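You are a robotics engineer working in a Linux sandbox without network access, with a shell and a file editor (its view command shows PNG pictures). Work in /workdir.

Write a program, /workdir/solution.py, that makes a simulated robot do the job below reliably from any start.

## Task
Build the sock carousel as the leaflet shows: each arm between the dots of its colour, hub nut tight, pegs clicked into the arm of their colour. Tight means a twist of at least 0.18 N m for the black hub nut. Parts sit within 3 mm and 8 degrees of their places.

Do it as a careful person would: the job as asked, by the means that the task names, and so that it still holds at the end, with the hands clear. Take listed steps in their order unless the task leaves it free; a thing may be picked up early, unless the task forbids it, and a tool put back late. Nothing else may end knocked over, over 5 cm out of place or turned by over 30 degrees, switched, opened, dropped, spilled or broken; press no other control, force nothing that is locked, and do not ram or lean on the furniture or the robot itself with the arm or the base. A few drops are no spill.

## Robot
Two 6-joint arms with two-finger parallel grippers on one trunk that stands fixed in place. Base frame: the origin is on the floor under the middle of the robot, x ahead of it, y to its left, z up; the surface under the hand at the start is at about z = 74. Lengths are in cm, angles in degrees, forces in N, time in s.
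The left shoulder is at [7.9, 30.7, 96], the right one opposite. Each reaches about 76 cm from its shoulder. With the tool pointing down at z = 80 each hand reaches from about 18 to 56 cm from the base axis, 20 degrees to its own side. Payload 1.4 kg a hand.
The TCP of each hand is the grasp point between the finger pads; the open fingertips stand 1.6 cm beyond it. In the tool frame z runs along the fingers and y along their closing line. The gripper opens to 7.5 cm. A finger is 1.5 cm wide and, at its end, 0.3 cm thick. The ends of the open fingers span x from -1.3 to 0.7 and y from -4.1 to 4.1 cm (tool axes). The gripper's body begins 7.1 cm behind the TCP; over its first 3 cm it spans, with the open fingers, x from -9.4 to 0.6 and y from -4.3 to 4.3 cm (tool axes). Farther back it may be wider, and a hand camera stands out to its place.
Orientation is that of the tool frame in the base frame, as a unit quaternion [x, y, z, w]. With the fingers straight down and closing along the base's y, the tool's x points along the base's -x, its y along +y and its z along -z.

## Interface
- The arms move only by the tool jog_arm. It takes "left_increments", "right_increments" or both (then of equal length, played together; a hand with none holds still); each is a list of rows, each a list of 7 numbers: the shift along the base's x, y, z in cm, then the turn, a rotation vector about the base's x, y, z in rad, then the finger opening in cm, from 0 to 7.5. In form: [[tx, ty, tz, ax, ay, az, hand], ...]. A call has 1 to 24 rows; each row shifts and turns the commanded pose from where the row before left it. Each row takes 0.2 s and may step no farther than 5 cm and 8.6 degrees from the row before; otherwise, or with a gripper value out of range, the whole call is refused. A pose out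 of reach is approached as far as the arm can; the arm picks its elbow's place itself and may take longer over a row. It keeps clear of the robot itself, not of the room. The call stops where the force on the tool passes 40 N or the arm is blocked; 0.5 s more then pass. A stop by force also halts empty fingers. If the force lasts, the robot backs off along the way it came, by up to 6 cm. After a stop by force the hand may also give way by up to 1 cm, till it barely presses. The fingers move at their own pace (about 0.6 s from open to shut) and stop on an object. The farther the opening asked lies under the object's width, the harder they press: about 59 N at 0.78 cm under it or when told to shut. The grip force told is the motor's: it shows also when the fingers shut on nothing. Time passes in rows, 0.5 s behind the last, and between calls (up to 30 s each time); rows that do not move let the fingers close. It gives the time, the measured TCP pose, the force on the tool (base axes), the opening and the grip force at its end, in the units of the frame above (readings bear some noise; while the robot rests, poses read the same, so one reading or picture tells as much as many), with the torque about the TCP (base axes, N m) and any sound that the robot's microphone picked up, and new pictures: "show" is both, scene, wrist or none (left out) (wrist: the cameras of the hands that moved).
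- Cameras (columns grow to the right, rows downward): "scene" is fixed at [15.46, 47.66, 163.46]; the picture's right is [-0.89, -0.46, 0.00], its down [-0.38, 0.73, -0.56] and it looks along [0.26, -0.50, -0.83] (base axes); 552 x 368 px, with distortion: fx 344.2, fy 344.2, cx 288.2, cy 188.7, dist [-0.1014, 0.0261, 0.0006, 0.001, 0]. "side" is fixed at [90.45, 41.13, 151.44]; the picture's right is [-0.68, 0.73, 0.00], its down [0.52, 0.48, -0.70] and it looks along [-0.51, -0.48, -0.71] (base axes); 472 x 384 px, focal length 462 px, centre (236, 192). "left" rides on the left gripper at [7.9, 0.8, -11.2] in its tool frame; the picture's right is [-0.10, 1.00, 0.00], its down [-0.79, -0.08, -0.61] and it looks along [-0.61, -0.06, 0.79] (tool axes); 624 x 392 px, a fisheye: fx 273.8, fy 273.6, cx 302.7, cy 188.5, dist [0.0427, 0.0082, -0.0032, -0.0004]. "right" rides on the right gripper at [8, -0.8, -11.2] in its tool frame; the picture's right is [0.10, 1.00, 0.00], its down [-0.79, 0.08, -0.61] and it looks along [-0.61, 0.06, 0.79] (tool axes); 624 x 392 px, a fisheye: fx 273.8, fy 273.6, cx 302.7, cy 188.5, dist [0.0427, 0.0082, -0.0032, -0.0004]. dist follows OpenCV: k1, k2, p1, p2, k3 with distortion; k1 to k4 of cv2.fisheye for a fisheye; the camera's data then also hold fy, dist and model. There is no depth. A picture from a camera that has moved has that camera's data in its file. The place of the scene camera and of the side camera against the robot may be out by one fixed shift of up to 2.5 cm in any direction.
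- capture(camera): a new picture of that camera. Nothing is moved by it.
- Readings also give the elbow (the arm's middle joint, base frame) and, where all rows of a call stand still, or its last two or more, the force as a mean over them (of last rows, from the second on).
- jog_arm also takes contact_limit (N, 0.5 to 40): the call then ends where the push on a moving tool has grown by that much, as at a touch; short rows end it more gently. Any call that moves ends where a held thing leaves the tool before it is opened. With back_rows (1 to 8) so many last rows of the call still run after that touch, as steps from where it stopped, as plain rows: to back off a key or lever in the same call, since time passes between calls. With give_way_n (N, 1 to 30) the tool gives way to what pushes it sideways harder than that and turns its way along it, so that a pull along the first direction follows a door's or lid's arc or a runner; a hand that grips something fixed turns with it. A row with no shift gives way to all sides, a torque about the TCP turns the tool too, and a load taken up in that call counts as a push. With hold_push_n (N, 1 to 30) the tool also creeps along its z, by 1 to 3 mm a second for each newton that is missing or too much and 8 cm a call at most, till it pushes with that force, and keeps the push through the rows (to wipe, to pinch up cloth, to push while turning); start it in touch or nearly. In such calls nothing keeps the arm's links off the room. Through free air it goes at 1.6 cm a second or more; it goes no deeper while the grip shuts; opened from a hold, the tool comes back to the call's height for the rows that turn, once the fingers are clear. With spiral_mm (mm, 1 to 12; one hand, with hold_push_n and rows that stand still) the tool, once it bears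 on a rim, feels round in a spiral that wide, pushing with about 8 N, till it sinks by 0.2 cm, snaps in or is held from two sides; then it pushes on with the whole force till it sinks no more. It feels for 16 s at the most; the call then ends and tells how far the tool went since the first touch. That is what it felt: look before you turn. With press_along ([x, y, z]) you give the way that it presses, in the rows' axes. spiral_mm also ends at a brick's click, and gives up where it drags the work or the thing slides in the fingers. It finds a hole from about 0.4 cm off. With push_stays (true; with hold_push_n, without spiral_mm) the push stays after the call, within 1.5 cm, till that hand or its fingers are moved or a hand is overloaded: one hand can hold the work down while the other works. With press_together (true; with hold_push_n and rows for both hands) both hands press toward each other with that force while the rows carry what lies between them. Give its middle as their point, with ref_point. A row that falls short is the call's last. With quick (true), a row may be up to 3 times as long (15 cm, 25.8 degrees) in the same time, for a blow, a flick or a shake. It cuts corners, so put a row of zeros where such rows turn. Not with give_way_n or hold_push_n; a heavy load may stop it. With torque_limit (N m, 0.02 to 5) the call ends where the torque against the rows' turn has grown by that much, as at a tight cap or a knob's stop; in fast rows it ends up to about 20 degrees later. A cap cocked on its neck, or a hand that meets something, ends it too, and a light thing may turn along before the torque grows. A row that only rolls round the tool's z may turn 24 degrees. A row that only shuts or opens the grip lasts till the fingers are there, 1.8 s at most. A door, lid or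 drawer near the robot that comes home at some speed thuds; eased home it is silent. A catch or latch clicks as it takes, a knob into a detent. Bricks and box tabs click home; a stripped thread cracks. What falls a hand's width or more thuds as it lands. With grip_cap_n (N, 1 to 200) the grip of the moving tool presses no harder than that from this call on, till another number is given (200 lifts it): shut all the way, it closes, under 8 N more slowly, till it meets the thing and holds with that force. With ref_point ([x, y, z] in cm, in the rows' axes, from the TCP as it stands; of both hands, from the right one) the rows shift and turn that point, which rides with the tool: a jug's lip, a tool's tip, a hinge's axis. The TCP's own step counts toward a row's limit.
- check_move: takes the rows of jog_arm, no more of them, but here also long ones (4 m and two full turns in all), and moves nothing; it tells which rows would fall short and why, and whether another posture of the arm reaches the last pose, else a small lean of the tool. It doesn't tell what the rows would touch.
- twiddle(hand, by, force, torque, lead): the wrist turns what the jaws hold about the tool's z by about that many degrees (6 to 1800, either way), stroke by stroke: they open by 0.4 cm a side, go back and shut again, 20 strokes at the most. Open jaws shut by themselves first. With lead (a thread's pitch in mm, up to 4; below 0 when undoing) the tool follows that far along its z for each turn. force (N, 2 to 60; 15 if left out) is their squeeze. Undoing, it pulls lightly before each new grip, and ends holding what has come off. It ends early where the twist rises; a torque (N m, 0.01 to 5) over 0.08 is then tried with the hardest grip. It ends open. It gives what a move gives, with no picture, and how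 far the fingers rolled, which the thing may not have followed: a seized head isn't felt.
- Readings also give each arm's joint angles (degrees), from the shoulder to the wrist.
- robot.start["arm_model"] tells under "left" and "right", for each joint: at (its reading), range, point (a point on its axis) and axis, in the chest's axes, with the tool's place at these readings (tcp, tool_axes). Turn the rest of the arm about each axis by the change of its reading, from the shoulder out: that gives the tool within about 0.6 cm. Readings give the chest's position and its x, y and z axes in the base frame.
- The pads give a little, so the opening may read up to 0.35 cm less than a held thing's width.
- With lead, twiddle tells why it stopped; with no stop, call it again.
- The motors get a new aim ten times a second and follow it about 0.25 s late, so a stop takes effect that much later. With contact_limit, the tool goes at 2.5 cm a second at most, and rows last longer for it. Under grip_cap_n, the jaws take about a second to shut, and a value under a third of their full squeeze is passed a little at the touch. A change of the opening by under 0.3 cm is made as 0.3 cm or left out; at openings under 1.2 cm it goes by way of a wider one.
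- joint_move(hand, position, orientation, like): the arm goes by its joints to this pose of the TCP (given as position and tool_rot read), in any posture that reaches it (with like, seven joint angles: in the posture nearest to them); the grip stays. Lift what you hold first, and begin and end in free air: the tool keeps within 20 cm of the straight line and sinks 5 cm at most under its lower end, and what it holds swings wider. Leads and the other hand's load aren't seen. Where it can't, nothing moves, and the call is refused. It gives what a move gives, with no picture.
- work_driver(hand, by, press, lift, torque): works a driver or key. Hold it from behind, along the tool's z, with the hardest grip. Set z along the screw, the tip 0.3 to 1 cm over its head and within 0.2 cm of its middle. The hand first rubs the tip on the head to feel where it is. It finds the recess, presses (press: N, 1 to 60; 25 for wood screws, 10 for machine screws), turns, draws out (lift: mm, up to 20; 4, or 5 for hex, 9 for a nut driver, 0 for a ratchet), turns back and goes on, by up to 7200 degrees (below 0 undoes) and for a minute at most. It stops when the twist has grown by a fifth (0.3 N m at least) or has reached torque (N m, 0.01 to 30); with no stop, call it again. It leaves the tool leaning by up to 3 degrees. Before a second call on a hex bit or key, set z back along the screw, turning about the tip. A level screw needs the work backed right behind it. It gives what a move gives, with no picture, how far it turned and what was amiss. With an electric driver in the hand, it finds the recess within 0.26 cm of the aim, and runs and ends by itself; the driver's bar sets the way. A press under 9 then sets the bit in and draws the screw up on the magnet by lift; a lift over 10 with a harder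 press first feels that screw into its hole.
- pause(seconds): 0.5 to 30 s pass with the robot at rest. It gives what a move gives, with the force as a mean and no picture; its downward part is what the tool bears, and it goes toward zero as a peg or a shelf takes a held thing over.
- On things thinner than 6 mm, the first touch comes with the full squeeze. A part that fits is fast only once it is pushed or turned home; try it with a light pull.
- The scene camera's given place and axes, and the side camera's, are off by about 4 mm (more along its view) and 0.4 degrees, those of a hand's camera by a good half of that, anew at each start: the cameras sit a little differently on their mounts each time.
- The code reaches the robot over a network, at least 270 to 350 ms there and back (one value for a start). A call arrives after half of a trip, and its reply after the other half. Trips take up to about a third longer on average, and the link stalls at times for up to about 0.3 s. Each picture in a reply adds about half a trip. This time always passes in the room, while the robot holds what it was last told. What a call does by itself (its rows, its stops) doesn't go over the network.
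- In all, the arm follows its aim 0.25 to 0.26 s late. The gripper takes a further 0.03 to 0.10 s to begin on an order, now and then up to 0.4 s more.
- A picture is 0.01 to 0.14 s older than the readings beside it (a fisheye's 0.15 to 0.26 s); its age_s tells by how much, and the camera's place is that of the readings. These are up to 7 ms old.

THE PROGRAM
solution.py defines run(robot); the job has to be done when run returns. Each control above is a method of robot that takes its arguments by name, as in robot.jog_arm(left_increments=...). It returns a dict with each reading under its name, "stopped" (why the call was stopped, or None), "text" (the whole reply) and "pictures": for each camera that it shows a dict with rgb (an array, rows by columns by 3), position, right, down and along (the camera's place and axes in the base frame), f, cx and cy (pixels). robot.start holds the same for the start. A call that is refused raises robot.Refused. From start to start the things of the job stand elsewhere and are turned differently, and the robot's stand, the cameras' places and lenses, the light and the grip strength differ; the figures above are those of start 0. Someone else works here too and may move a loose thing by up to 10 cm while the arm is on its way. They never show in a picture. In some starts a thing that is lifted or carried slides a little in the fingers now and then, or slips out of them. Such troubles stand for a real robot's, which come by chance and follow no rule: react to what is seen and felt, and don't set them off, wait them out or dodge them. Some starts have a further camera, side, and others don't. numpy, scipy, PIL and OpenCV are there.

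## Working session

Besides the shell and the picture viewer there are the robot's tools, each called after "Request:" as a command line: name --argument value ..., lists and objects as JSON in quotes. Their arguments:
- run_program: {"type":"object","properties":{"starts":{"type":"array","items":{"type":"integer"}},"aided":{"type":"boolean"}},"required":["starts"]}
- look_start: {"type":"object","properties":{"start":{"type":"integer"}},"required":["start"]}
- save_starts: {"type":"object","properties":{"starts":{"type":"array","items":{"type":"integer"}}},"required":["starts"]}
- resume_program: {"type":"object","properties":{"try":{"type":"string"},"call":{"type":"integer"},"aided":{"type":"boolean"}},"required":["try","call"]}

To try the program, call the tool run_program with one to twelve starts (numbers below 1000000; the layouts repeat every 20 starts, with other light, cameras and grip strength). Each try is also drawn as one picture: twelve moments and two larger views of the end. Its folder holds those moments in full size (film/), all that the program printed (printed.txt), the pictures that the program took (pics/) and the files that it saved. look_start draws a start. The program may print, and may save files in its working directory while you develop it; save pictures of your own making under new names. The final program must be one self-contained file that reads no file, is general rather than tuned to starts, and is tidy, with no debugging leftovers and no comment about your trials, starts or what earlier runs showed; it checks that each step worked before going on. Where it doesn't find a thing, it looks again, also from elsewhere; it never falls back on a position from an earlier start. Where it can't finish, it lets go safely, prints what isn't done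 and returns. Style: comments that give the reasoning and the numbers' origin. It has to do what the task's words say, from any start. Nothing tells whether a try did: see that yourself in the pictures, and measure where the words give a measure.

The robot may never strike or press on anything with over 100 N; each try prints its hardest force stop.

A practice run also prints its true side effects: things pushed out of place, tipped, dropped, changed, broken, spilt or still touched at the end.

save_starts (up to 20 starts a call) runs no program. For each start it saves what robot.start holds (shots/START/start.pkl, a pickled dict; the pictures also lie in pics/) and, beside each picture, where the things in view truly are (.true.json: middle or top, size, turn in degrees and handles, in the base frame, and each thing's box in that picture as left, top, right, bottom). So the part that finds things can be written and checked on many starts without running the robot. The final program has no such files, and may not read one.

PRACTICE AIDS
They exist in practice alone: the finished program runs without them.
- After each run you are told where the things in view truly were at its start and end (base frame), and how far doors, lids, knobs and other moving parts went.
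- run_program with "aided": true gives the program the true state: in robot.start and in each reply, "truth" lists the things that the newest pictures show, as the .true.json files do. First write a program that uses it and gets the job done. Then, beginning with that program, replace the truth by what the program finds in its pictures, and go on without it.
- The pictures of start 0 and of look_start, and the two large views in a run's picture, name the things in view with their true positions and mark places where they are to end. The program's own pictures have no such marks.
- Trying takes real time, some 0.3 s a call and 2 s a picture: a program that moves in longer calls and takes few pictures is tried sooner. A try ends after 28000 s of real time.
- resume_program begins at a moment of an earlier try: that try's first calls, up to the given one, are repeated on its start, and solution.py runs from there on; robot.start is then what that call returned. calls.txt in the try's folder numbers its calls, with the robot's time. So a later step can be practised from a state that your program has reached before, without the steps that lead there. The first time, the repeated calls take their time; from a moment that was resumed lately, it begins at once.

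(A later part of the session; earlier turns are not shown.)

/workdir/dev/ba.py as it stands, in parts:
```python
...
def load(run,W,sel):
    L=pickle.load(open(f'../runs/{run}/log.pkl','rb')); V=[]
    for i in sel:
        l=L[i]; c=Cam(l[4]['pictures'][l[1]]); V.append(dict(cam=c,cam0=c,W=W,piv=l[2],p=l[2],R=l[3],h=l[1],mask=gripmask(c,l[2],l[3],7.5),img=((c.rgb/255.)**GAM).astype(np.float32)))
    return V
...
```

```bash
cd /workdir; ls; ls dev; cat dev/kin.py dev/cam.py dev/vis0.py
```

```text
dev
pics
runs
shots
solution.py
start0
an4.py
ba.py
base0.py
cam.py
e1.py
e10.py
e11.py
e12.py
e2.py
e3.py
e4.py
e5.py
e6.py
e7.py
e8.py
e9.py
kin.py
kin0.py
mk0.sh
mont.py
pl.py
reach.py
reach2.py
vis0.py
x0.py
import numpy as np
from scipy.spatial.transform import Rotation as Rot
np.set_printoptions(precision=2, suppress=True, linewidth=170)
DOWN = np.diag([-1., 1., -1.])
def rz(d): return Rot.from_euler('z', d, degrees=True).as_matrix()
def ry(d): return Rot.from_euler('y', d, degrees=True).as_matrix()
def rx(d): return Rot.from_euler('x', d, degrees=True).as_matrix()
def tool(yaw=0, lean=0, roll=0): return rz(yaw) @ ry(-lean) @ rx(roll) @ DOWN
BASE={'left':np.array([6,30,96.]),'right':np.array([6,-30,96.])}
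L1=26.4; L2=np.hypot(24.5,6.0); A2=np.degrees(np.arctan2(6.0,24.5)); L3=7.4; TOOL=np.array([4.4,0,16.63])
# joint angles in a common convention (degrees): pan, shoulder, elbow, pitch, side, roll
def fk(h,q):
    Rb=rz(q[0]); R1=Rb@ry(q[1]); R2=R1@ry(q[2]-90); R3=R2@ry(q[3]-90); R4=R3@rx(q[4]); R5=R4@rz(q[5])
    p=BASE[h]+Rb@[2,0,0]+R1@[0,0,L1]+R2@[24.5,0,6.0]+R3@[0,0,-L3]
    R=R5@DOWN
    return p+R@TOOL,R
def ik(h,p,R):
    w=p-R@TOOL-BASE[h]; pan=np.degrees(np.arctan2(w[1],w[0]))
    M=rz(-pan)@R@DOWN
    pitch,side,roll=Rot.from_matrix(M).as_euler('YXZ',degrees=True)
    w=rz(-pan)@w-[2,0,0]+ry(pitch)@[0,0,L3]
    r=np.hypot(w[0],w[2])
    if r>L1+L2: return None
    a=np.degrees(np.arccos((r*r+L1*L1-L2*L2)/(2*r*L1))); b=np.degrees(np.arccos((L1*L1+L2*L2-r*r)/(2*L1*L2)))
    sh=np.degrees(np.arctan2(w[0],w[2]))-a; el=180-b+A2
    return np.array([pan,sh,el,pitch-sh-el+180,side,roll])
def qread(h,q):
    q=np.array(q)[[0,1,3,4,5,6]]; s=1 if h=='right' else -1
    return np.array([s*q[0],q[1],q[2],q[3],-s*(q[4]-90),-s*q[5]])
def jac(h,q):
    p,R=fk(h,q); J=np.zeros((6,6))
    for j in range(6):
        d=np.zeros(6); d[j]=.01; p2,R2=fk(h,q+d); J[:3,j]=(p2-p)/100/np.radians(.01); J[3:,j]=Rot.from_matrix(R2@R.T).as_rotvec()/np.radians(.01)
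    return J
import numpy as np, cv2, pickle
class Cam:
    def __init__(s,p):
        s.rgb=p.get('rgb'); s.c=np.array(p['position'],float)
        R=np.array([p['right'],p['down'],p['along']],float).T
        u,_,vt=np.linalg.svd(R); s.R=u@vt
        s.fx=p['f']; s.fy=p.get('fy',p['f']); s.cx=p['cx']; s.cy=p['cy']; s.model=p.get('model'); s.k=np.array(p.get('dist',[0]*5),float)
    def proj(s,P):
        X=(np.asarray(P,float)-s.c)@s.R
        return s.projc(X)
    def projc(s,X):
        x,y,z=X[...,0],X[...,1],X[...,2]; k=s.k
        if s.model=='fisheye':
            r=np.hypot(x,y)+1e-12; t=np.arctan2(r,z); t2=t*t
            d=t*(1+t2*(k[0]+t2*(k[1]+t2*(k[2]+t2*k[3]))))/r
            a,b=x*d,y*d
        else:
            x,y=x/z,y/z; r2=x*x+y*y; g=1+r2*(k[0]+r2*(k[1]+r2*k[4]))
            a=x*g+2*k[2]*x*y+k[3]*(r2+2*x*x); b=y*g+k[2]*(r2+2*y*y)+2*k[3]*x*y
        return np.stack([s.fx*a+s.cx,s.fy*b+s.cy],-1)
    def ray(s,uv):
        uv=np.asarray(uv,float).reshape(-1,1,2); K=np.array([[s.fx,0,s.cx],[0,s.fy,s.cy],[0,0,1]])
        n=(cv2.fisheye.undistortPoints(uv,K,s.k) if s.model=='fisheye' else cv2.undistortPoints(uv,K,s.k)).reshape(-1,2)
        d=np.c_[n,np.ones(len(n))]@s.R.T
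        return d/np.linalg.norm(d,axis=1)[:,None]
    def onz(s,uv,z):
        d=s.ray(uv); return s.c+d*((z-s.c[2])/d[:,2])[:,None]
def ortho(cam,x0,x1,y0,y1,z,res):
    xs=np.arange(x1,x0,-res); ys=np.arange(y1,y0,-res)
    X,Y=np.meshgrid(xs,ys,indexing='ij'); P=np.stack([X,Y,np.full_like(X,z)],-1)
    uv=cam.proj(P).astype(np.float32)
    return cv2.remap(cam.rgb,uv[...,0],uv[...,1],cv2.INTER_CUBIC)
def tri(cams,uvs):
    A=np.zeros((3,3));b=np.zeros(3)
    for c,u in zip(cams,uvs):
        d=c.ray(u)[0]; M=np.eye(3)-np.outer(d,d); A+=M; b+=M@c.c
    return np.linalg.solve(A,b)
import numpy as np, cv2, pickle, copy
from cam import Cam, ortho, tri
from kin import *
from scipy.optimize import least_squares
ANG=dict(green=90,yellow=30,orange=-30,red=-90,purple=-150,blue=150)
HUE=dict(red=0,orange=25,yellow=50,green=125,blue=215,purple=275)
def unit(a): return np.array([np.cos(np.radians(a)),np.sin(np.radians(a)),0*np.asarray(a)]).T
def member(rgb,c):
    f=rgb.astype(np.float32)/255; hsv=cv2.cvtColor(f,cv2.COLOR_RGB2HSV); h,s,v=hsv[...,0],hsv[...,1],hsv[...,2]
    if c=='white': return f.min(-1)*1.6
    dh=np.abs((h-HUE[c]+180)%360-180); w=dict(red=14,orange=11,yellow=12,green=40,blue=25,purple=30)[c]
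    return np.clip((s-0.15)/0.3,0,1)*np.clip(1.5-dh/w,0,1)
def moved(cam,x,piv):
    c=copy.copy(cam); R=Rot.from_rotvec(x[3:]).as_matrix(); c.R=R@cam.R; c.c=piv+R@(cam.c-piv)+x[:3]; return c
def seg(a,b,step=0.5,trim=0.15):
    a=np.array(a,float);b=np.array(b,float);L=np.linalg.norm(b-a); n=max(1,int((L-2*trim)/step)); t=(trim+(np.arange(n)+.5)/n*(L-2*trim))/L
    return a+t[:,None]*(b-a),np.tile((b-a)/L,(n,1))
def sample(img,uv): return cv2.remap(img,uv[...,0].astype(np.float32),uv[...,1].astype(np.float32),cv2.INTER_LINEAR,borderMode=cv2.BORDER_REPLICATE)
def search(M,uv,n,rng):
    t=np.arange(-rng-2,rng+2.01,.5); pr=sample(M,uv[:,None]+t[None,:,None]*n[:,None])
    g=pr[:,:-8]+pr[:,1:-7]-pr[:,7:-1]-pr[:,8:]; g=g/2; tt=t[4:-4]
    k=np.argmax(g*(1-0.3*(tt/rng)**2),1); return tt[k],g[np.arange(len(k)),k]
def subpix(img,uv,n,t0,half=2.5):
    t=np.linspace(-half,half,11)
    for _ in range(2):
        pr=sample(img,uv[:,None]+(t0[:,None]+t)[...,None]*n[:,None]); d=pr[:,0]-pr[:,-1]
        a=((pr-pr[:,-1:])*d[:,None]).sum(-1)/((d*d).sum(-1)[:,None]+1e-9)
        t0=t0+np.clip(np.trapezoid(a,t,axis=1)-half,-1.5,1.5)
    return t0
FINGER=np.array([[.75,0,1.75],[.75,.3,1.75],[-1,0,1.75],[-1,.3,1.75],[.7,.8,-1],[.7,2.5,-4.8],[.9,2.5,-6.6],[.9,0,-6.6],[-4.6,0,-4.1],[-4.6,2.5,-4.8],[-6,0,-6.6],[-6,2.5,-6.6]])
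BODY=np.array([[x,y,z] for x in (.7,-9) for y in (-5,-2.5,0,2.5,5) for z in (-6.1,-13)])
def gripmask(cam,p,R,w,margin=5):
    m=np.zeros(cam.rgb.shape[:2],np.uint8)
    parts=[BODY]
    for s in (1,-1):
        F=FINGER*[1,s,1]+[0,s*w/2,0]
        parts+=[F[[0,1,2,3,4,8]],F[[4,5,6,7,8,9,10,11,0]]]
    for V in parts: cv2.fillConvexPoly(m,cv2.convexHull(np.round(cam.proj(V@R.T+p)).astype(np.int32)),1)
    v,u=np.indices(m.shape); m[np.hypot(u-cam.cx,v-cam.cy)>290]=1; m[[0,-1]]=1
    return cv2.dilate(m,cv2.getStructuringElement(cv2.MORPH_ELLIPSE,(2*margin+1,)*2))>0
```

```bash
cd /workdir; cat dev/x0.py dev/ba.py dev/mk0.sh dev/reach2.py dev/mont.py
```

```text
# experiment core
LAGP=np.array([.35,1.4,1.6,1.5,.9,.7]); LAGN=np.array([.35,1.4,.7,1.5,.9,.7])
LOG=[]
def slerp(A,B,t): return Rot.from_rotvec(Rot.from_matrix(B@A.T).as_rotvec()*t).as_matrix()@A
def ang(A,B): return np.degrees(np.linalg.norm(Rot.from_matrix(B@A.T).as_rotvec()))
class H:
    def __init__(s,robot,n):
        s.r=robot; s.n=n; s.dl=np.zeros(6); s.upd(robot.start); s.cp=s.p.copy(); s.cR=s.R.copy(); s.g=min(s.w,7.5); s.off=np.zeros(6); s.bias=np.zeros(6)
    def upd(s,d):
        s.d=d; n=s.n; s.p=np.array(d[n+'_position']); s.R=Rot.from_quat(d[n+'_tool_rot']).as_matrix(); s.w=d[n+'_grip_width']; s.f=np.array(d[n+'_ft_force']); s.tq=np.array(d[n+'_ft_torque']); s.q=ik(n,s.p,s.R)
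    def pose(s): return fk(s.n,s.q+s.dl)
    def sync(s,p=None,R=None):
        p=s.p if p is None else p; R=s.R if R is None else R
        d=s.r.joint_move(hand=s.n,position=list(map(float,p)),orientation=list(map(float,Rot.from_matrix(R).as_quat()))); s.cp=np.array(p,float); s.cR=R; s.upd(d); s.off=np.zeros(6)
    def send(s,qs,**k):
        rows=[]
        for q in qs:
            p,R=fk(s.n,q); dp=p-s.cp; dr=Rot.from_matrix(R@s.cR.T).as_rotvec()
            n=max(1,int(np.ceil(max(np.linalg.norm(dp)/4.8,np.degrees(np.linalg.norm(dr))/8.4))))
            dp=np.round(dp/n,2); rows+=[[*map(float,dp),*map(float,dr/n),float(s.g)]]*n; s.cp=s.cp+n*dp; s.cR=R
        for i in range(0,len(rows),24):
            d=s.r.jog_arm(**{s.n+'_increments':rows[i:i+24]},**k); s.upd(d)
            if d['stopped']: print('STOP',d['stopped']); break
        return d
    def path(s,p,R,step=3.,comp=True,frm=None):
        p0,R0=frm or s.pose(); n=max(1,int(np.ceil(max(np.linalg.norm(p-p0)/step,ang(R0,R)/7)))); qs=[]; last=ik(s.n,p0,R0)-s.dl
        for k in range(1,n+1):
            q=ik(s.n,p0+(p-p0)*k/n,slerp(R0,R,k/n))-s.dl; v=q-last; last=q
            s.off=np.where(v>.03,LAGP,np.where(v<-.03,-LAGN,s.off))*comp; qs.append(q+s.off)
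        return qs
    def go(s,p=None,R=None,g=None,step=3.,tag='',**k):
        p=s.tp if p is None else np.array(p,float); R=s.tR if R is None else R
        if g is not None: s.g=g
        d=s.send(s.path(p,R,step),**k); s.tp=p; s.tR=R; s.bias=s.bias*0; s.rep(tag); return d
    def rep(s,tag=''):
        P,Q=s.pose(); print(s.n[0],tag,'at',P,'err',P-s.tp,np.degrees(Rot.from_matrix(Q@s.tR.T).as_rotvec()),'w',s.w,'f',s.f,s.tq,'dq',s.q-ik(s.n,s.cp,s.cR),s.d['stopped'],'t',s.d['time'],snd(s.d))
    def grip(s,g,**k):
        s.g=g; d=s.r.jog_arm(**{s.n+'_increments':[[0,0,0,0,0,0,g]]*k.pop('n',2)},**k); s.upd(d); s.rep('grip'); return d
    def stroke(s,p,R,h=2.5,n=8,end=0,tag='stroke',**k):
        """come down on p from h above it, all joints arriving from a known side"""
        p=np.array(p,float); up=np.array([0,0,1.]); Q=lambda z:ik(s.n,p+z*up,R)-s.dl
        qa=Q(h); sg=np.where(Q(0)-qa>=-1e-3,1,-1); lag=np.where(sg>0,LAGP,-LAGN); q1=qa-lag-sg+s.bias; lag=lag+s.bias
        qc=ik(s.n,s.cp,s.cR); m=int(round(n*(h+end)/h))
        qs=[(qc+q1)/2,q1,q1,qa+s.bias,qa+lag]+[Q(h-(h+end)*(i+1)/m)+lag for i in range(m)]
        d=s.send(qs,**k); s.off=lag; s.tp=p-end*up; s.tR=R; s.rep(tag)
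        if end==0: s.bias=s.bias+Q(0)-s.q
        return d
    def pic(s,tag=''):
        d=s.r.capture(camera=s.n); LOG.append((tag,s.n,s.p.copy(),s.R.copy(),d,s.w,s.dl.copy(),{h.n:(h.p.copy(),h.R.copy(),h.dl.copy(),h.w) for h in HANDS})); return d
    def look(s,tag='',rngs=(16,12,8,5,3,2)):
        c=Cam(s.pic(tag)['pictures'][s.n]); P,Q=s.pose(); c0=copy.copy(c); mask=gripmask(c,s.p,s.R,s.w)
        dR=Q@s.R.T; c.R=dR@c0.R; c.c=P+dR@(c0.c-s.p)
        v=dict(cam=c,W=B0,piv=P,mask=mask,img=((c.rgb/255.)**2.2).astype(np.float32))
        for rng in rngs:
            assoc(v,G,rng); PP=stack(G,v['W'],None)[0]; x0=np.zeros(6)
            r=least_squares(lambda x:np.r_[res(v,G,x,PP),x[:3]*.3,x[3:]*5],x0,loss='cauchy',f_scale=rng/6,x_scale=[1,1,1,.05,.05,.05]); v['cam']=moved(v['cam'],r.x,v['piv'])
        c=v['cam']; dR=c.R@c0.R.T; P2=c.c+dR@(s.p-c0.c); s.dl=ik(s.n,P2,dR@s.R)-s.q
        print('   look',tag,len(v['idx']),np.median(np.abs(r.fun)).round(2),'moved',P2-P,'delta',s.dl); LOG[-1]=LOG[-1]+(c.c,c.R)
def snd(d):
    import re
    return [l for l in d['text'].split('\n') if l and not re.match(r'time:|(left|right)_(position|tool_rot|ft_force|ft_torque|grip_width|grip_force|joint angles|elbow):|chest |(right|left) joints allow|truth',l)] or ''
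HANDS=[]
def dump(): pickle.dump(LOG,open('log.pkl','wb'))

def true(name,near=None):
    T=[t for t in LOG[-1][4]['truth'] if t['name'].startswith(name)]
    if near is not None: T.sort(key=lambda t:np.linalg.norm(np.array(t['centre'])[:2]-near[:2]))
    print('   truth',[(t['centre'],t['yaw'],t['tilt'],t['foot_top_z']) for t in T[:1]]); return T[0] if T else None
from vis0 import *
from PIL import Image
import sys
GAM=float(sys.argv[1]) if len(sys.argv)>1 else 1
G0=dict(Ro=14.2,Ri=12.4,zt=75.7,rd=13.2,od=1.6,rr=0.55,Rh=3.6,zh=75.7,ws=0.6,zs=75.4,ah=76.1,aw=0.7,al=6.1,hx=5.3,hr=0.35,wx=1.5,wy=0,wa=0,bw=0,bc=0,bd=0,bh=0)
FIX=['wa','al','hx','hr','bh']
NP=36;PH=0;GONE=[]
def edges(G,W,c):
    """list of (P,T,N outward,class,biaskey); N = outward normal of the object in the top plane"""
    E=[]; W0=np.array([*W,0]); W=W0+[G['wx'],G['wy'],0]; Z=np.array([0,0,1.])
    def add(P,T,N,cl,b): E.append((P,T,N*np.ones_like(P),cl,b))
    for r,s in ((G['Ro'],1),(G['Ri'],-1)):
        a=np.arange(0,360,2.5)+1.25; U=unit(a); P=W+r*U+G['zt']*Z
        add(P,unit(a+90),s*U,'white','bw')
    a=np.arange(0,360,7.5); U=unit(a); add(W+G['Rh']*U+G['zh']*Z,unit(a+90),U,'white','bw')
    for a in (60,180,300):
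        for s in (1,-1):
            P,T=seg(W+4.2*unit(a)+s*G['ws']*unit(a+90)+G['zs']*Z,W+11.5*unit(a)+s*G['ws']*unit(a+90)+G['zs']*Z); add(P,T,s*unit(a+90),'white','bw')
    for col,a in ANG.items():
        for s in (1,-1):
            b=np.arange(0,360,30); add(W+G['rd']*unit(a)+s*G['od']*unit(a+90)+G['rr']*unit(b)+G['zt']*Z,unit(b+90),unit(b),'dot'+col,'bd')
    for col,(x,y) in dict(red=(-10,-25),yellow=(-5,-25),blue=(0,-25),orange=(-10,25),purple=(-5,25),green=(0,25)).items():
        o=W0+[x,y,0]
        if col in GONE: o=o+[0,0,500]
        V=np.array([[1,1],[-1,1],[-1,-1],[1,-1]])*[G['aw'],G['al']]
        for i in range(4):
            A,B=V[i],V[(i+1)%4]; N=np.r_[(B-A)[1],-(B-A)[0],0]; N/=np.linalg.norm(N)
            n=24 if i%2 else 2; t=(np.arange(n)+.5)/n*.9+.05
            P=o+np.c_[A+t[:,None]*(B-A),np.full(n,G['ah'])]; T=np.tile(np.cross(Z,N),(n,1))
            k=np.abs(np.abs(t-.5)*12.2-2.5)>1.3 if i%2 else t>0
            add(P[k],T[k],N,col,'bc'); add(np.c_[P[:,:2],np.full(n,74.87)],T,N,'low'+col,'bc')
    return E
def stack(G,W,c):
    E=edges(G,W,c); return np.vstack([e[0] for e in E]),np.vstack([e[1] for e in E]),np.vstack([e[2] for e in E]),np.concatenate([[e[3]]*len(e[0]) for e in E]),np.concatenate([[e[4]]*len(e[0]) for e in E])
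def assoc(v,G,rng):
    c=v['cam']; P,T,N,cl,b=stack(G,v['W'],c); facing=((c.c-P)*N).sum(1)>0
    low=np.char.startswith(cl,'low'); dot=np.char.startswith(cl,'dot'); ok=dot|(facing==low)
    uv=c.proj(P); t=c.proj(P+.01*T)-uv; n=np.c_[t[:,1],-t[:,0]]; n/=np.linalg.norm(n,axis=1)[:,None]
    inn=np.where(low[:,None],[0,0,-1.],N); n*=np.sign(((c.proj(P+.01*inn)-uv)*n).sum(1))[:,None]
    iu=np.clip(np.round(uv),0,[623,391]).astype(int); ok&=~v['mask'][iu[:,1],iu[:,0]]&(np.linalg.norm(P-c.c,axis=1)<40)
    t0=np.zeros(len(P)); g=np.zeros(len(P))
    for k in set(cl):
        m=cl==k; col=k.removeprefix('low').removeprefix('dot')
        if col not in v: v[col]=member(c.rgb,col)
        t0[m],g[m]=search(v[col],uv[m],n[m],rng)
    t0=subpix(v['img'],uv,n,t0); ok&=g>np.where(cl=='white',.45,.4)
    v['idx']=np.where(ok)[0]; v['obs']=(uv+t0[:,None]*n)[ok]; v['n']=n[ok]; v['b']=b[ok]; v['cl']=cl[ok]
def res(v,G,x,P=None):
    if P is None: P=stack(G,v['W'],None)[0]
    c=moved(v['cam'],x,v['piv']); return ((c.proj(P[v['idx']])-v['obs'])*v['n']).sum(1)+np.array([G[k] for k in v['b']])
def load(run,W,sel):
    L=pickle.load(open(f'../runs/{run}/log.pkl','rb')); V=[]
    for i in sel:
        l=L[i]; c=Cam(l[4]['pictures'][l[1]]); V.append(dict(cam=c,cam0=c,W=W,piv=l[2],p=l[2],R=l[3],h=l[1],mask=gripmask(c,l[2],l[3],7.5),img=((c.rgb/255.)**GAM).astype(np.float32)))
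    return V
def fitpose(v,G):
    for rng in (16,12,8,5,3,2):
        assoc(v,G,rng); P=stack(G,v['W'],None)[0]
        r=least_squares(lambda x:res(v,G,x,P),np.zeros(6),loss='cauchy',f_scale=rng/6,x_scale=[1,1,1,.05,.05,.05]); v['cam']=moved(v['cam'],r.x,v['piv'])
def draw(v,G,S=3):
    im=cv2.resize(v['cam'].rgb,None,fx=S,fy=S,interpolation=cv2.INTER_CUBIC); r=res(v,G,np.zeros(6))
    for o,n,e in zip(v['obs'],v['n'],r):
        a=(o+.5)*S-.5; cv2.line(im,tuple(np.round(a).astype(int)),tuple(np.round(a-n*e*S*5).astype(int)),(255,0,255),1)
    return im
if __name__=='__main__':
    V=load('002_start0',(42.5,-11),[0,5,6,7,8,9,11,12,13])+load('003_start9',(37.5,-6),[6]); G=dict(G0)
    for v in V: fitpose(v,G)
    K=[k for k in G if k not in FIX]
    for it in range(5):
        for v in V: assoc(v,G,2)
        def f(x):
            g=dict(G); g.update(zip(K,x)); Ps={W:stack(g,W,None)[0] for W in set(v['W'] for v in V)}
            return np.concatenate([res(v,g,x[len(K)+6*i:][:6],Ps[v['W']]) for i,v in enumerate(V)])
        r=least_squares(f,np.r_[[G[k] for k in K],np.zeros(6*len(V))],loss='cauchy',f_scale=.25,x_scale='jac',max_nfev=15)
        G.update(zip(K,r.x))
        for i,v in enumerate(V): v['cam']=moved(v['cam'],r.x[len(K)+6*i:][:6],v['piv'])
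        print({k:round(float(x),3) for k,x in G.items()},np.median(np.abs(r.fun)))
    for v in V:
        dR=v['cam'].R@v['cam0'].R.T; print(len(v['idx']),np.median(np.abs(res(v,G,np.zeros(6)))).round(2),'dp',v['cam'].c+dR@(v['p']-v['cam0'].c)-v['p'],'dr',np.degrees(Rot.from_matrix(dR).as_rotvec()))
    pickle.dump((G,[(v['cam'],v['W']) for v in V]),open('/tmp/ba.pkl','wb'))
    Image.fromarray(np.vstack([draw(V[3],G)[:900],draw(V[4],G)[:900]])).save('/tmp/a.png')
#!/bin/bash
cd /workdir/dev
( cat cam.py kin.py; grep -v '^from cam\|^from kin' vis0.py; sed -n '/^G0=/,/^def load/p' ba.py | sed '$d'; python -c "
import pickle
G,_=pickle.load(open('/tmp/ba.pkl','rb')); print('G=',{k:round(float(v),3) for k,v in G.items()})"; cat x0.py $1 ) > ../solution.py
from kin import *
ANG=dict(green=90,yellow=30,orange=-30,red=-90,purple=-150,blue=150)
def ok(q,emin=40): return q is not None and q[2]>emin and q[2]<165 and abs(q[3])<82 and abs(q[4])<80 and abs(q[5])<110
u=lambda a:np.array([np.cos(np.radians(a)),np.sin(np.radians(a)),0])
def can(h,p,yaws,lean,off=0,up=4):
    return any(ok(ik(h,np.array(p)+off*u(y),tool(y,lean))) and ok(ik(h,np.array(p)+off*u(y)+[0,0,up],tool(y,lean)),34) for y in yaws)
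def best(h,p,y0,t,y1,off=0):
    for lean in sorted(range(-20,55,5),key=abs):
        if can(h,p,y0,lean,off) and can(h,t,y1,lean,off): return lean
    return 99
ARM=dict(red=(-10,-25),yellow=(-5,-25),blue=(0,-25),orange=(-10,25),purple=(-5,25),green=(0,25))
PR=dict(red=(6.5,-30.9),blue=(6.5,-25.7),orange=(6.5,-20.5),yellow=(12.5,-30.9),purple=(12.5,-25.7),green=(12.5,-20.5))
PL=dict(blue=(6.5,20.5),orange=(6.5,25.7),green=(6.5,30.9),red=(12.5,20.5),yellow=(12.5,25.7),purple=(12.5,30.9))
for B in [(37.5,-6),(42.5,-6),(42.5,-11),(42.5,-16),(47.5,-11),(47.5,-1),(47.5,4)]:
    B=np.array([*B,0]); W=B+[1.5,0,0]; print('wheel',W)
    for c,a in ANG.items():
        s=f'{c:7s} arm '
        for h in ('left','right'):
            s+=f" {h[0]}{best(h,B+[*ARM[c],76.9],[90,-90],W+7.9*u(a)+[0,0,77.7],[a,a+180]):3d}"
        for nm,y0,y1 in (('exact',[0,180],[a,a+180]),('cross',[90,-90],[a+90,a-90]),('free',[0,180],range(-180,180,15))):
            T={}
            for side,PP in (('L',PL),('R',PR)):
                for r in (5.4,10.4):
                    T[side,r]=min((abs(best(h,B+[*PP[c],81],y0,W+r*u(a)+[0,0,82],y1)),h[0]) for h in ('left','right'))
            o=min([(T['L',5.4],T['R',10.4]),(T['R',5.4],T['L',10.4])],key=lambda o:(max(o[0][0],o[1][0]),o[0][0]+o[1][0]))
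            s+=f' | {nm} in {o[0][1]}{o[0][0]:2d} out {o[1][1]}{o[1][0]:2d}'
        print(s)
import sys
from PIL import Image, ImageDraw
def mont(files,out,cols=2,scale=1.5,crop=None):
    ims=[]
    for f in files:
        im=Image.open(f).convert('RGB')
        if crop: im=im.crop(crop)
        im=im.resize((int(im.width*scale),int(im.height*scale)),Image.LANCZOS)
        ImageDraw.Draw(im).text((3,3),f.split('/')[-1],fill='yellow'); ims.append(im)
    w=max(i.width for i in ims);h=max(i.height for i in ims)
    W=Image.new('RGB',(w*cols,h*((len(ims)+cols-1)//cols)))
    for k,i in enumerate(ims): W.paste(i,((k%cols)*w,(k//cols)*h))
    W.save(out)
if __name__=='__main__':
    a=sys.argv; crop=tuple(map(int,a[4].split(','))) if a[4]!='-' else None
    mont(a[5:],a[1],int(a[2]),float(a[3]),crop)
```

View /workdir/start0/pics/000_scene.png

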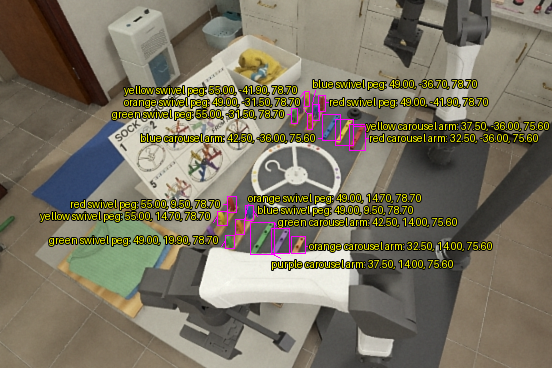

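View /workdir/start0/pics/000_side.png

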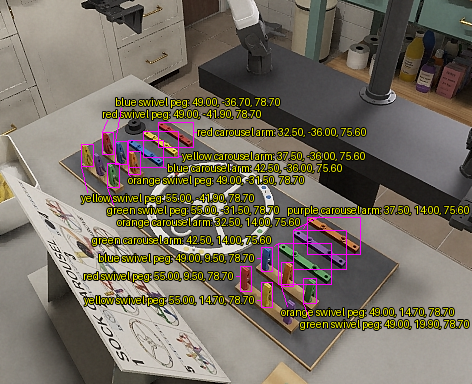

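```bash
cd /workdir; ls runs; for r in runs/*; do echo $r $(ls $r/pics 2>/dev/null | wc -l); done; cat dev/e12.py; cat dev/e11.py; cat dev/e10.py
```

```text
002_start0
003_start9
004_start9
005_start9
006_start9
007_start9
008_start9
009_start9
010_start9
011_start9
012_start9
013_start9
014_start5
014_start9
runs/002_start0 36
runs/003_start9 92
runs/004_start9 8
runs/005_start9 46
runs/006_start9 54
runs/007_start9 16
runs/008_start9 52
runs/009_start9 30
runs/010_start9 46
runs/011_start9 38
runs/012_start9 30
runs/013_start9 20
runs/014_start5 8
runs/014_start9 8
B0=(37.5,-6)
def run(robot):
    R=H(robot,'right'); rng=np.random.default_rng(0); REC=[]
    LP=np.array([.45,1.35,1.0,1.9,.85,.65]); LN=np.array([.45,1.6,1.1,1.05,.85,.65])
    for name,P,T in (('a',[38,-12,90],tool(90,0)),('b',[56,-8,90],tool(30,30))):
        R.go(np.array(P)+[0,0,6],T)
        for var in ('pre8','diag6','diag12','ease','fast','two'):
            E=[];E2=[]
            for it in range(8):
                p=np.array(P)+np.r_[rng.uniform(-.2,.2,2),0]; Q=lambda z:ik('right',p+[0,0,z],T); qb=Q(0)
                v=qb-Q(1.5); s=np.where(v>=-1e-3,1,-1); lag=np.where(s>0,LP,-LN); A=s*np.maximum(np.abs(v),[.8,1,1,1,1.2,1.2]); qc=ik('right',R.cp,R.cR)
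                q1=qb-A-np.where(s>0,LN,-LP); pre=[(qc+q1)/2,q1,q1]
                if var=='pre8':
                    qa=Q(2.5); q1=qa-lag-s; qs=[(qc+q1)/2,q1,q1,qa,qa+lag]+[Q(2.5*(1-(i+1)/8))+lag for i in range(8)]
                if var=='diag6': qs=pre+[qb-A*(1-t)+lag for t in np.arange(0,7)/6]
                if var=='diag12': qs=pre+[qb-A*(1-t)+lag for t in np.arange(0,13)/12]
                if var=='ease': qs=pre+[qb-A*t+lag for t in (.8,.5,.3,.17,.09,.04,.015,0)]
                if var=='fast': qs=pre+[qb-A*t+lag for t in (.5,0)]
                if var=='two':
                    R.send(pre+[qb-A*t+lag for t in (1,.8,.6,.45)]); qs=[qb-A*t+lag for t in (.3,.15,0)]
                R.send(qs); e=R.q-qb; E.append(np.r_[R.p-p,e]); p1=R.p.copy(); REC.append((name,var,qb,s,lag,R.q.copy()))
                if it%2:
                    R.send([Q(-z)+lag for z in (.25,.5,.75)]); E2.append(R.p-p1)
            E=np.array(E); print(name,var,s,'mean',E.mean(0),'\n      sd',E.std(0,ddof=1),'cont',np.mean(E2,0),np.std(E2,0,ddof=1))
    pickle.dump(REC,open('rec.pkl','wb'))
B0=(37.5,-6); W=np.array([39,-6,0.])
def run(robot):
  try:
    R=H(robot,'right'); L=H(robot,'left'); HANDS.extend([R,L]); GONE.append('red'); R.g=0
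    R.dl=np.array([-.74,2.11,-3.5,3.8,.1,2.58]); R.sync()
    def J(rows,**k):
        d=robot.jog_arm(right_increments=rows,**k); R.upd(d); R.cp=R.cp+np.array(rows)[:,:3].sum(0); R.rep()
    T=tool(45,0); P=[38.95,-11.5,83.4]
    R.go([39,-11.4,88],T); R.look('f')
    for k in range(3): R.stroke(P,T); R.look('g'); true('red swivel',R.p)
    d=R.stroke(P,T,end=1.6); R.look('h'); true('red swivel',R.p)
    n=0
    for k in range(9):
        J([[0,0,-.25,0,0,0,0]]*2); n+=1
        if 'snap' in R.d['text']: break
    R.pic(); true('red swivel',R.p)
    J([[0,0,.5,0,0,0,0]]*n); R.pic(); true('red swivel',R.p); true('red car')
    for y in (60,75,90):
        R.go([39.05,-11.45,81.6],tool(y,0)); R.pic(); true('red swivel',R.p); true('red car')
  finally: dump()
B0=(37.5,-6); W=np.array([39,-6,0.])
def run(robot):
  try:
    R=H(robot,'right'); L=H(robot,'left'); HANDS.extend([R,L]); GONE.append('red'); R.g=0
    R.dl=np.array([-1.1,2.12,-3.73,4.14,-.32,2.86]); R.tp,R.tR=R.pose()
    R.cp,R.cR=fk('right',R.q-np.array([-0.33,-1.54,-0.91,0.91,-0.77,-0.56])); R.off=np.array([.35,1.4,1.1,-1.1,.9,.7])
    def turn(y0,y1,z0,z1,tag):
        qs=[]; n=int(abs(y1-y0)/7)+1; last=R.q.copy()
        for k in range(1,n+1):
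            q=ik('right',np.array([39,-6,z0+(z1-z0)*k/n]),tool(y0+(y1-y0)*k/n))-R.dl; v=q-last; last=q
            R.off=np.where(v>.03,LAGP,np.where(v<-.03,-LAGN,R.off))*.85; qs.append(q+R.off); R.off=R.off/.85
        R.send(qs); R.tp=np.array([39,-6,z1]); R.tR=tool(y1); R.rep(tag)
    y=30; z=80.3
    for k in range(9):
        turn(y,-60,z-.5,z-.7,'turn'); R.look('t'); z=R.pose()[0][2]; true('red car')
        turn(-60,-59.9,z+.1,z+.1,'relax'); R.grip(4.6); R.look('o')
        turn(-60,130,z+.1,z+.1,'back'); R.look('b'); y=130
        R.grip(0)
  finally: dump()
```

```bash
cd /workdir/dev; python - <<'E'
import pickle,glob
for f in sorted(glob.glob('../runs/*/log.pkl')):
    L=pickle.load(open(f,'rb')); print(f,len(L),[(i,l[0],l[1][0]) for i,l in enumerate(L)])
E
cat ../start0/pics/000_right.json; python - <<'E'
import pickle
d=pickle.load(open('/workdir/shots/0/start.pkl','rb')); print(d.keys()); print(d['text'][:1500]); print({k:(v.keys()) for k,v in d['pictures'].items()})
E
```

```text
../runs/002_start0/log.pkl 14 [(0, '', 'r'), (1, '', 'r'), (2, '', 'r'), (3, '', 'r'), (4, '', 'r'), (5, '', 'r'), (6, '', 'r'), (7, '', 'r'), (8, '', 'r'), (9, '', 'r'), (10, '', 'r'), (11, '', 'r'), (12, '', 'r'), (13, '', 'r')]
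../runs/003_start9/log.pkl 42 [(0, 'leaf', 'r'), (1, 'leaf', 'r'), (2, 'leaf', 'r'), (3, 'leaf', 'l'), (4, 'leaf', 'l'), (5, 'leaf', 'l'), (6, 'ramp0', 'r'), (7, 'ramp0', 'r'), (8, 'ramp0', 'r'), (9, 'ramp0', 'r'), (10, 'ramp0', 'r'), (11, 'ramp0', 'r'), (12, 'ramp1', 'r'), (13, 'ramp1', 'r'), (14, 'ramp1', 'r'), (15, 'ramp1', 'r'), (16, 'ramp1', 'r'), (17, 'ramp1', 'r'), (18, 'ramp2', 'r'), (19, 'ramp2', 'r'), (20, 'ramp2', 'r'), (21, 'ramp2', 'r'), (22, 'ramp2', 'r'), (23, 'ramp2', 'r'), (24, 'ramp3', 'r'), (25, 'ramp3', 'r'), (26, 'ramp3', 'r'), (27, 'ramp3', 'r'), (28, 'ramp3', 'r'), (29, 'ramp3', 'r'), (30, 'ramp4', 'r'), (31, 'ramp4', 'r'), (32, 'ramp4', 'r'), (33, 'ramp4', 'r'), (34, 'ramp4', 'r'), (35, 'ramp4', 'r'), (36, 'ramp5', 'r'), (37, 'ramp5', 'r'), (38, 'ramp5', 'r'), (39, 'ramp5', 'r'), (40, 'ramp5', 'r'), (41, 'ramp5', 'r')]
../runs/005_start9/log.pkl 19 [(0, 'a', 'r'), (1, 'b', 'r'), (2, 'c', 'r'), (3, 'd', 'r'), (4, 'e', 'r'), (5, 'held', 'r'), (6, 'held', 'r'), (7, 'held', 'r'), (8, 'l', 'l'), (9, 'l', 'l'), (10, 'side', 'l'), (11, 'under', 'l'), (12, 'under', 'l'), (13, 'f', 'r'), (14, 'g', 'r'), (15, 'g', 'r'), (16, 'h', 'r'), (17, 'rel', 'r'), (18, 'i', 'r')]
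../runs/006_start9/log.pkl 23 [(0, 'a', 'r'), (1, 'b', 'r'), (2, 'c', 'r'), (3, 'd', 'r'), (4, 'd', 'r'), (5, 'd', 'r'), (6, 'e', 'r'), (7, 'held', 'r'), (8, 'held', 'r'), (9, 'held', 'r'), (10, 'l', 'l'), (11, 'l', 'l'), (12, 'side', 'l'), (13, 'under', 'l'), (14, 'under', 'l'), (15, 'f', 'r'), (16, 'g', 'r'), (17, 'g', 'r'), (18, 'g', 'r'), (19, 'g', 'r'), (20, 'h', 'r'), (21, 'rel', 'r'), (22, 'i', 'r')]
../runs/007_start9/log.pkl 8 [(0, '', 'r'), (1, '', 'r'), (2, '', 'r'), (3, '', 'r'), (4, '', 'r'), (5, '', 'r'), (6, 'rel', 'r'), (7, 'i', 'r')]
../runs/008_start9/log.pkl 26 [(0, 'a', 'r'), (1, 'b', 'r'), (2, 'b', 'r'), (3, 'c', 'r'), (4, 'held', 'r'), (5, 'held', 'r'), (6, 'held', 'r'), (7, 'held', 'r'), (8, 'held', 'r'), (9, 'l', 'l'), (10, 'side', 'l'), (11, 'side', 'l'), (12, 'side', 'l'), (13, 'f', 'r'), (14, 'g', 'r'), (15, 'g', 'r'), (16, 'g', 'r'), (17, 'h', 'r'), (18, '', 'r'), (19, '', 'r'), (20, '', 'r'), (21, '', 'r'), (22, '', 'r'), (23, '', 'r'), (24, 'rel', 'r'), (25, 'i', 'r')]
../runs/009_start9/log.pkl 15 [(0, '', 'r'), (1, '', 'r'), (2, '', 'r'), (3, '', 'r'), (4, '', 'r'), (5, '', 'r'), (6, '', 'r'), (7, '', 'r'), (8, '', 'r'), (9, '', 'r'), (10, '', 'r'), (11, '', 'r'), (12, '', 'r'), (13, '', 'r'), (14, '', 'r')]
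../runs/010_start9/log.pkl 23 [(0, 'a', 'r'), (1, 'b', 'r'), (2, 'b', 'r'), (3, 'c', 'r'), (4, 'held', 'r'), (5, 'held', 'r'), (6, 'held', 'r'), (7, 'l', 'l'), (8, 'side', 'l'), (9, 'side', 'l'), (10, 'side', 'l'), (11, 'f', 'r'), (12, 'g', 'r'), (13, 'g', 'r'), (14, 'g', 'r'), (15, 'h', 'r'), (16, '', 'r'), (17, '', 'r'), (18, '', 'r'), (19, '', 'r'), (20, '', 'r'), (21, '', 'r'), (22, '', 'r')]
../runs/011_start9/log.pkl 19 [(0, 'a', 'r'), (1, 'b', 'r'), (2, 'b', 'r'), (3, 'b', 'r'), (4, 'c', 'r'), (5, 'held', 'r'), (6, 'held', 'r'), (7, 'held', 'r'), (8, 'g', 'r'), (9, 'g', 'r'), (10, 'g', 'r'), (11, 'h', 'r'), (12, 'i', 'r'), (13, '', 'r'), (14, '', 'r'), (15, '', 'r'), (16, '', 'r'), (17, '', 'r'), (18, '', 'r')]
../runs/012_start9/log.pkl 15 [(0, 't', 'r'), (1, 'o', 'r'), (2, 'b', 'r'), (3, 't', 'r'), (4, 'o', 'r'), (5, 'b', 'r'), (6, 't', 'r'), (7, 'o', 'r'), (8, 'b', 'r'), (9, 't', 'r'), (10, 'o', 'r'), (11, 'b', 'r'), (12, 't', 'r'), (13, 'o', 'r'), (14, 'b', 'r')]
../runs/013_start9/log.pkl 10 [(0, 'f', 'r'), (1, 'g', 'r'), (2, 'g', 'r'), (3, 'g', 'r'), (4, 'h', 'r'), (5, '', 'r'), (6, '', 'r'), (7, '', 'r'), (8, '', 'r'), (9, '', 'r')]
{"position": [17.38, -59.33, 107.46], "right": [-0.0854, 0.996, -0.027], "down": [0.7867, 0.084, 0.6116], "along": [0.6114, 0.031, -0.7907], "f": 273.8, "cx": 302.7, "cy": 188.5, "fy": 273.6, "dist": [0.0427, 0.0082, -0.0032, -0.0004], "model": "fisheye", "age_s": 0.204}dict_keys(['stopped', 'text', 'time', 'left_position', 'left_tool_rot', 'left_ft_force', 'left_ft_torque', 'left_grip_width', 'left_grip_force', 'left_joint angles', 'left_elbow', 'right_position', 'right_tool_rot', 'right_ft_force', 'right_ft_torque', 'right_grip_width', 'right_grip_force', 'right_joint angles', 'right_elbow', 'chest position', 'chest axes', 'pictures',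 'arm_model'])
time: 0.0
left_position: [29.49, 39.99, 95.94]
left_tool_rot: [-0.008, 1.0, 0.002, -0.019]
left_ft_force: [-0.3, 0.5, 0.1]
left_ft_torque: [0.04, 0.02, 0.02]
left_grip_width: 7.49
left_grip_force: 0.0
left_joint angles: [-19.4, 7.4, 0.0, 101.8, 72.9, 90.9, -18.5]
left_elbow: [11.1, 31.82, 122.18]
right_position: [25.35, -59.02, 96.3]
right_tool_rot: [0.007, 1.0, -0.013, 0.001]
right_ft_force: [-0.1, 0.3, 0.4]
right_ft_torque: [-0.03, 0.03, 0.0]
right_grip_width: 7.49
right_grip_force: 0.1
right_joint angles: [-50.4, 21.8, 0.0, 82.3, 74.7, 90.8, -49.6]
right_elbow: [13.51, -39.09, 120.5]
chest position: [-0.01, -0.01, 96.01]
chest axes: [[1.0, -0.0002, 0.0], [0.0002, 1.0, 0.0], [0.0, 0.0, 1.0]]
{'scene': dict_keys(['position', 'right', 'down', 'along', 'f', 'cx', 'cy', 'fy', 'dist', 'model', 'age_s', 'rgb']), 'right': dict_keys(['position', 'right', 'down', 'along', 'f', 'cx', 'cy', 'fy', 'dist', 'model', 'age_s', 'rgb']), 'left': dict_keys(['position', 'right', 'down', 'along', 'f', 'cx', 'cy', 'fy', 'dist', 'model', 'age_s', 'rgb']), 'side': dict_keys(['position', 'right', 'down', 'along', 'f', 'cx', 'cy', 'age_s', 'rgb'])}
```

```bash
cd /workdir/dev; python - <<'E'
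import pickle,numpy as np
from PIL import Image
def im(run,i):
    l=pickle.load(open(f'../runs/{run}/log.pkl','rb'))[i]; return l[4]['pictures'][l[1]]['rgb']
S=[('006_start9',0),('006_start9',2),('006_start9',4),('006_start9',7),('006_start9',15),('006_start9',18)]
A=[im(*s) for s in S]
Image.fromarray(np.vstack([np.hstack(A[i:i+2]) for i in (0,2,4)])).save('/tmp/a.png')
S=[('008_start9',0),('008_start9',2),('008_start9',5),('008_start9',15),('011_start9',2),('011_start9',9)]
A=[im(*s) for s in S]
Image.fromarray(np.vstack([np.hstack(A[i:i+2]) for i in (0,2,4)])).save('/tmp/b.png')
E
```

```text
(no output)
```

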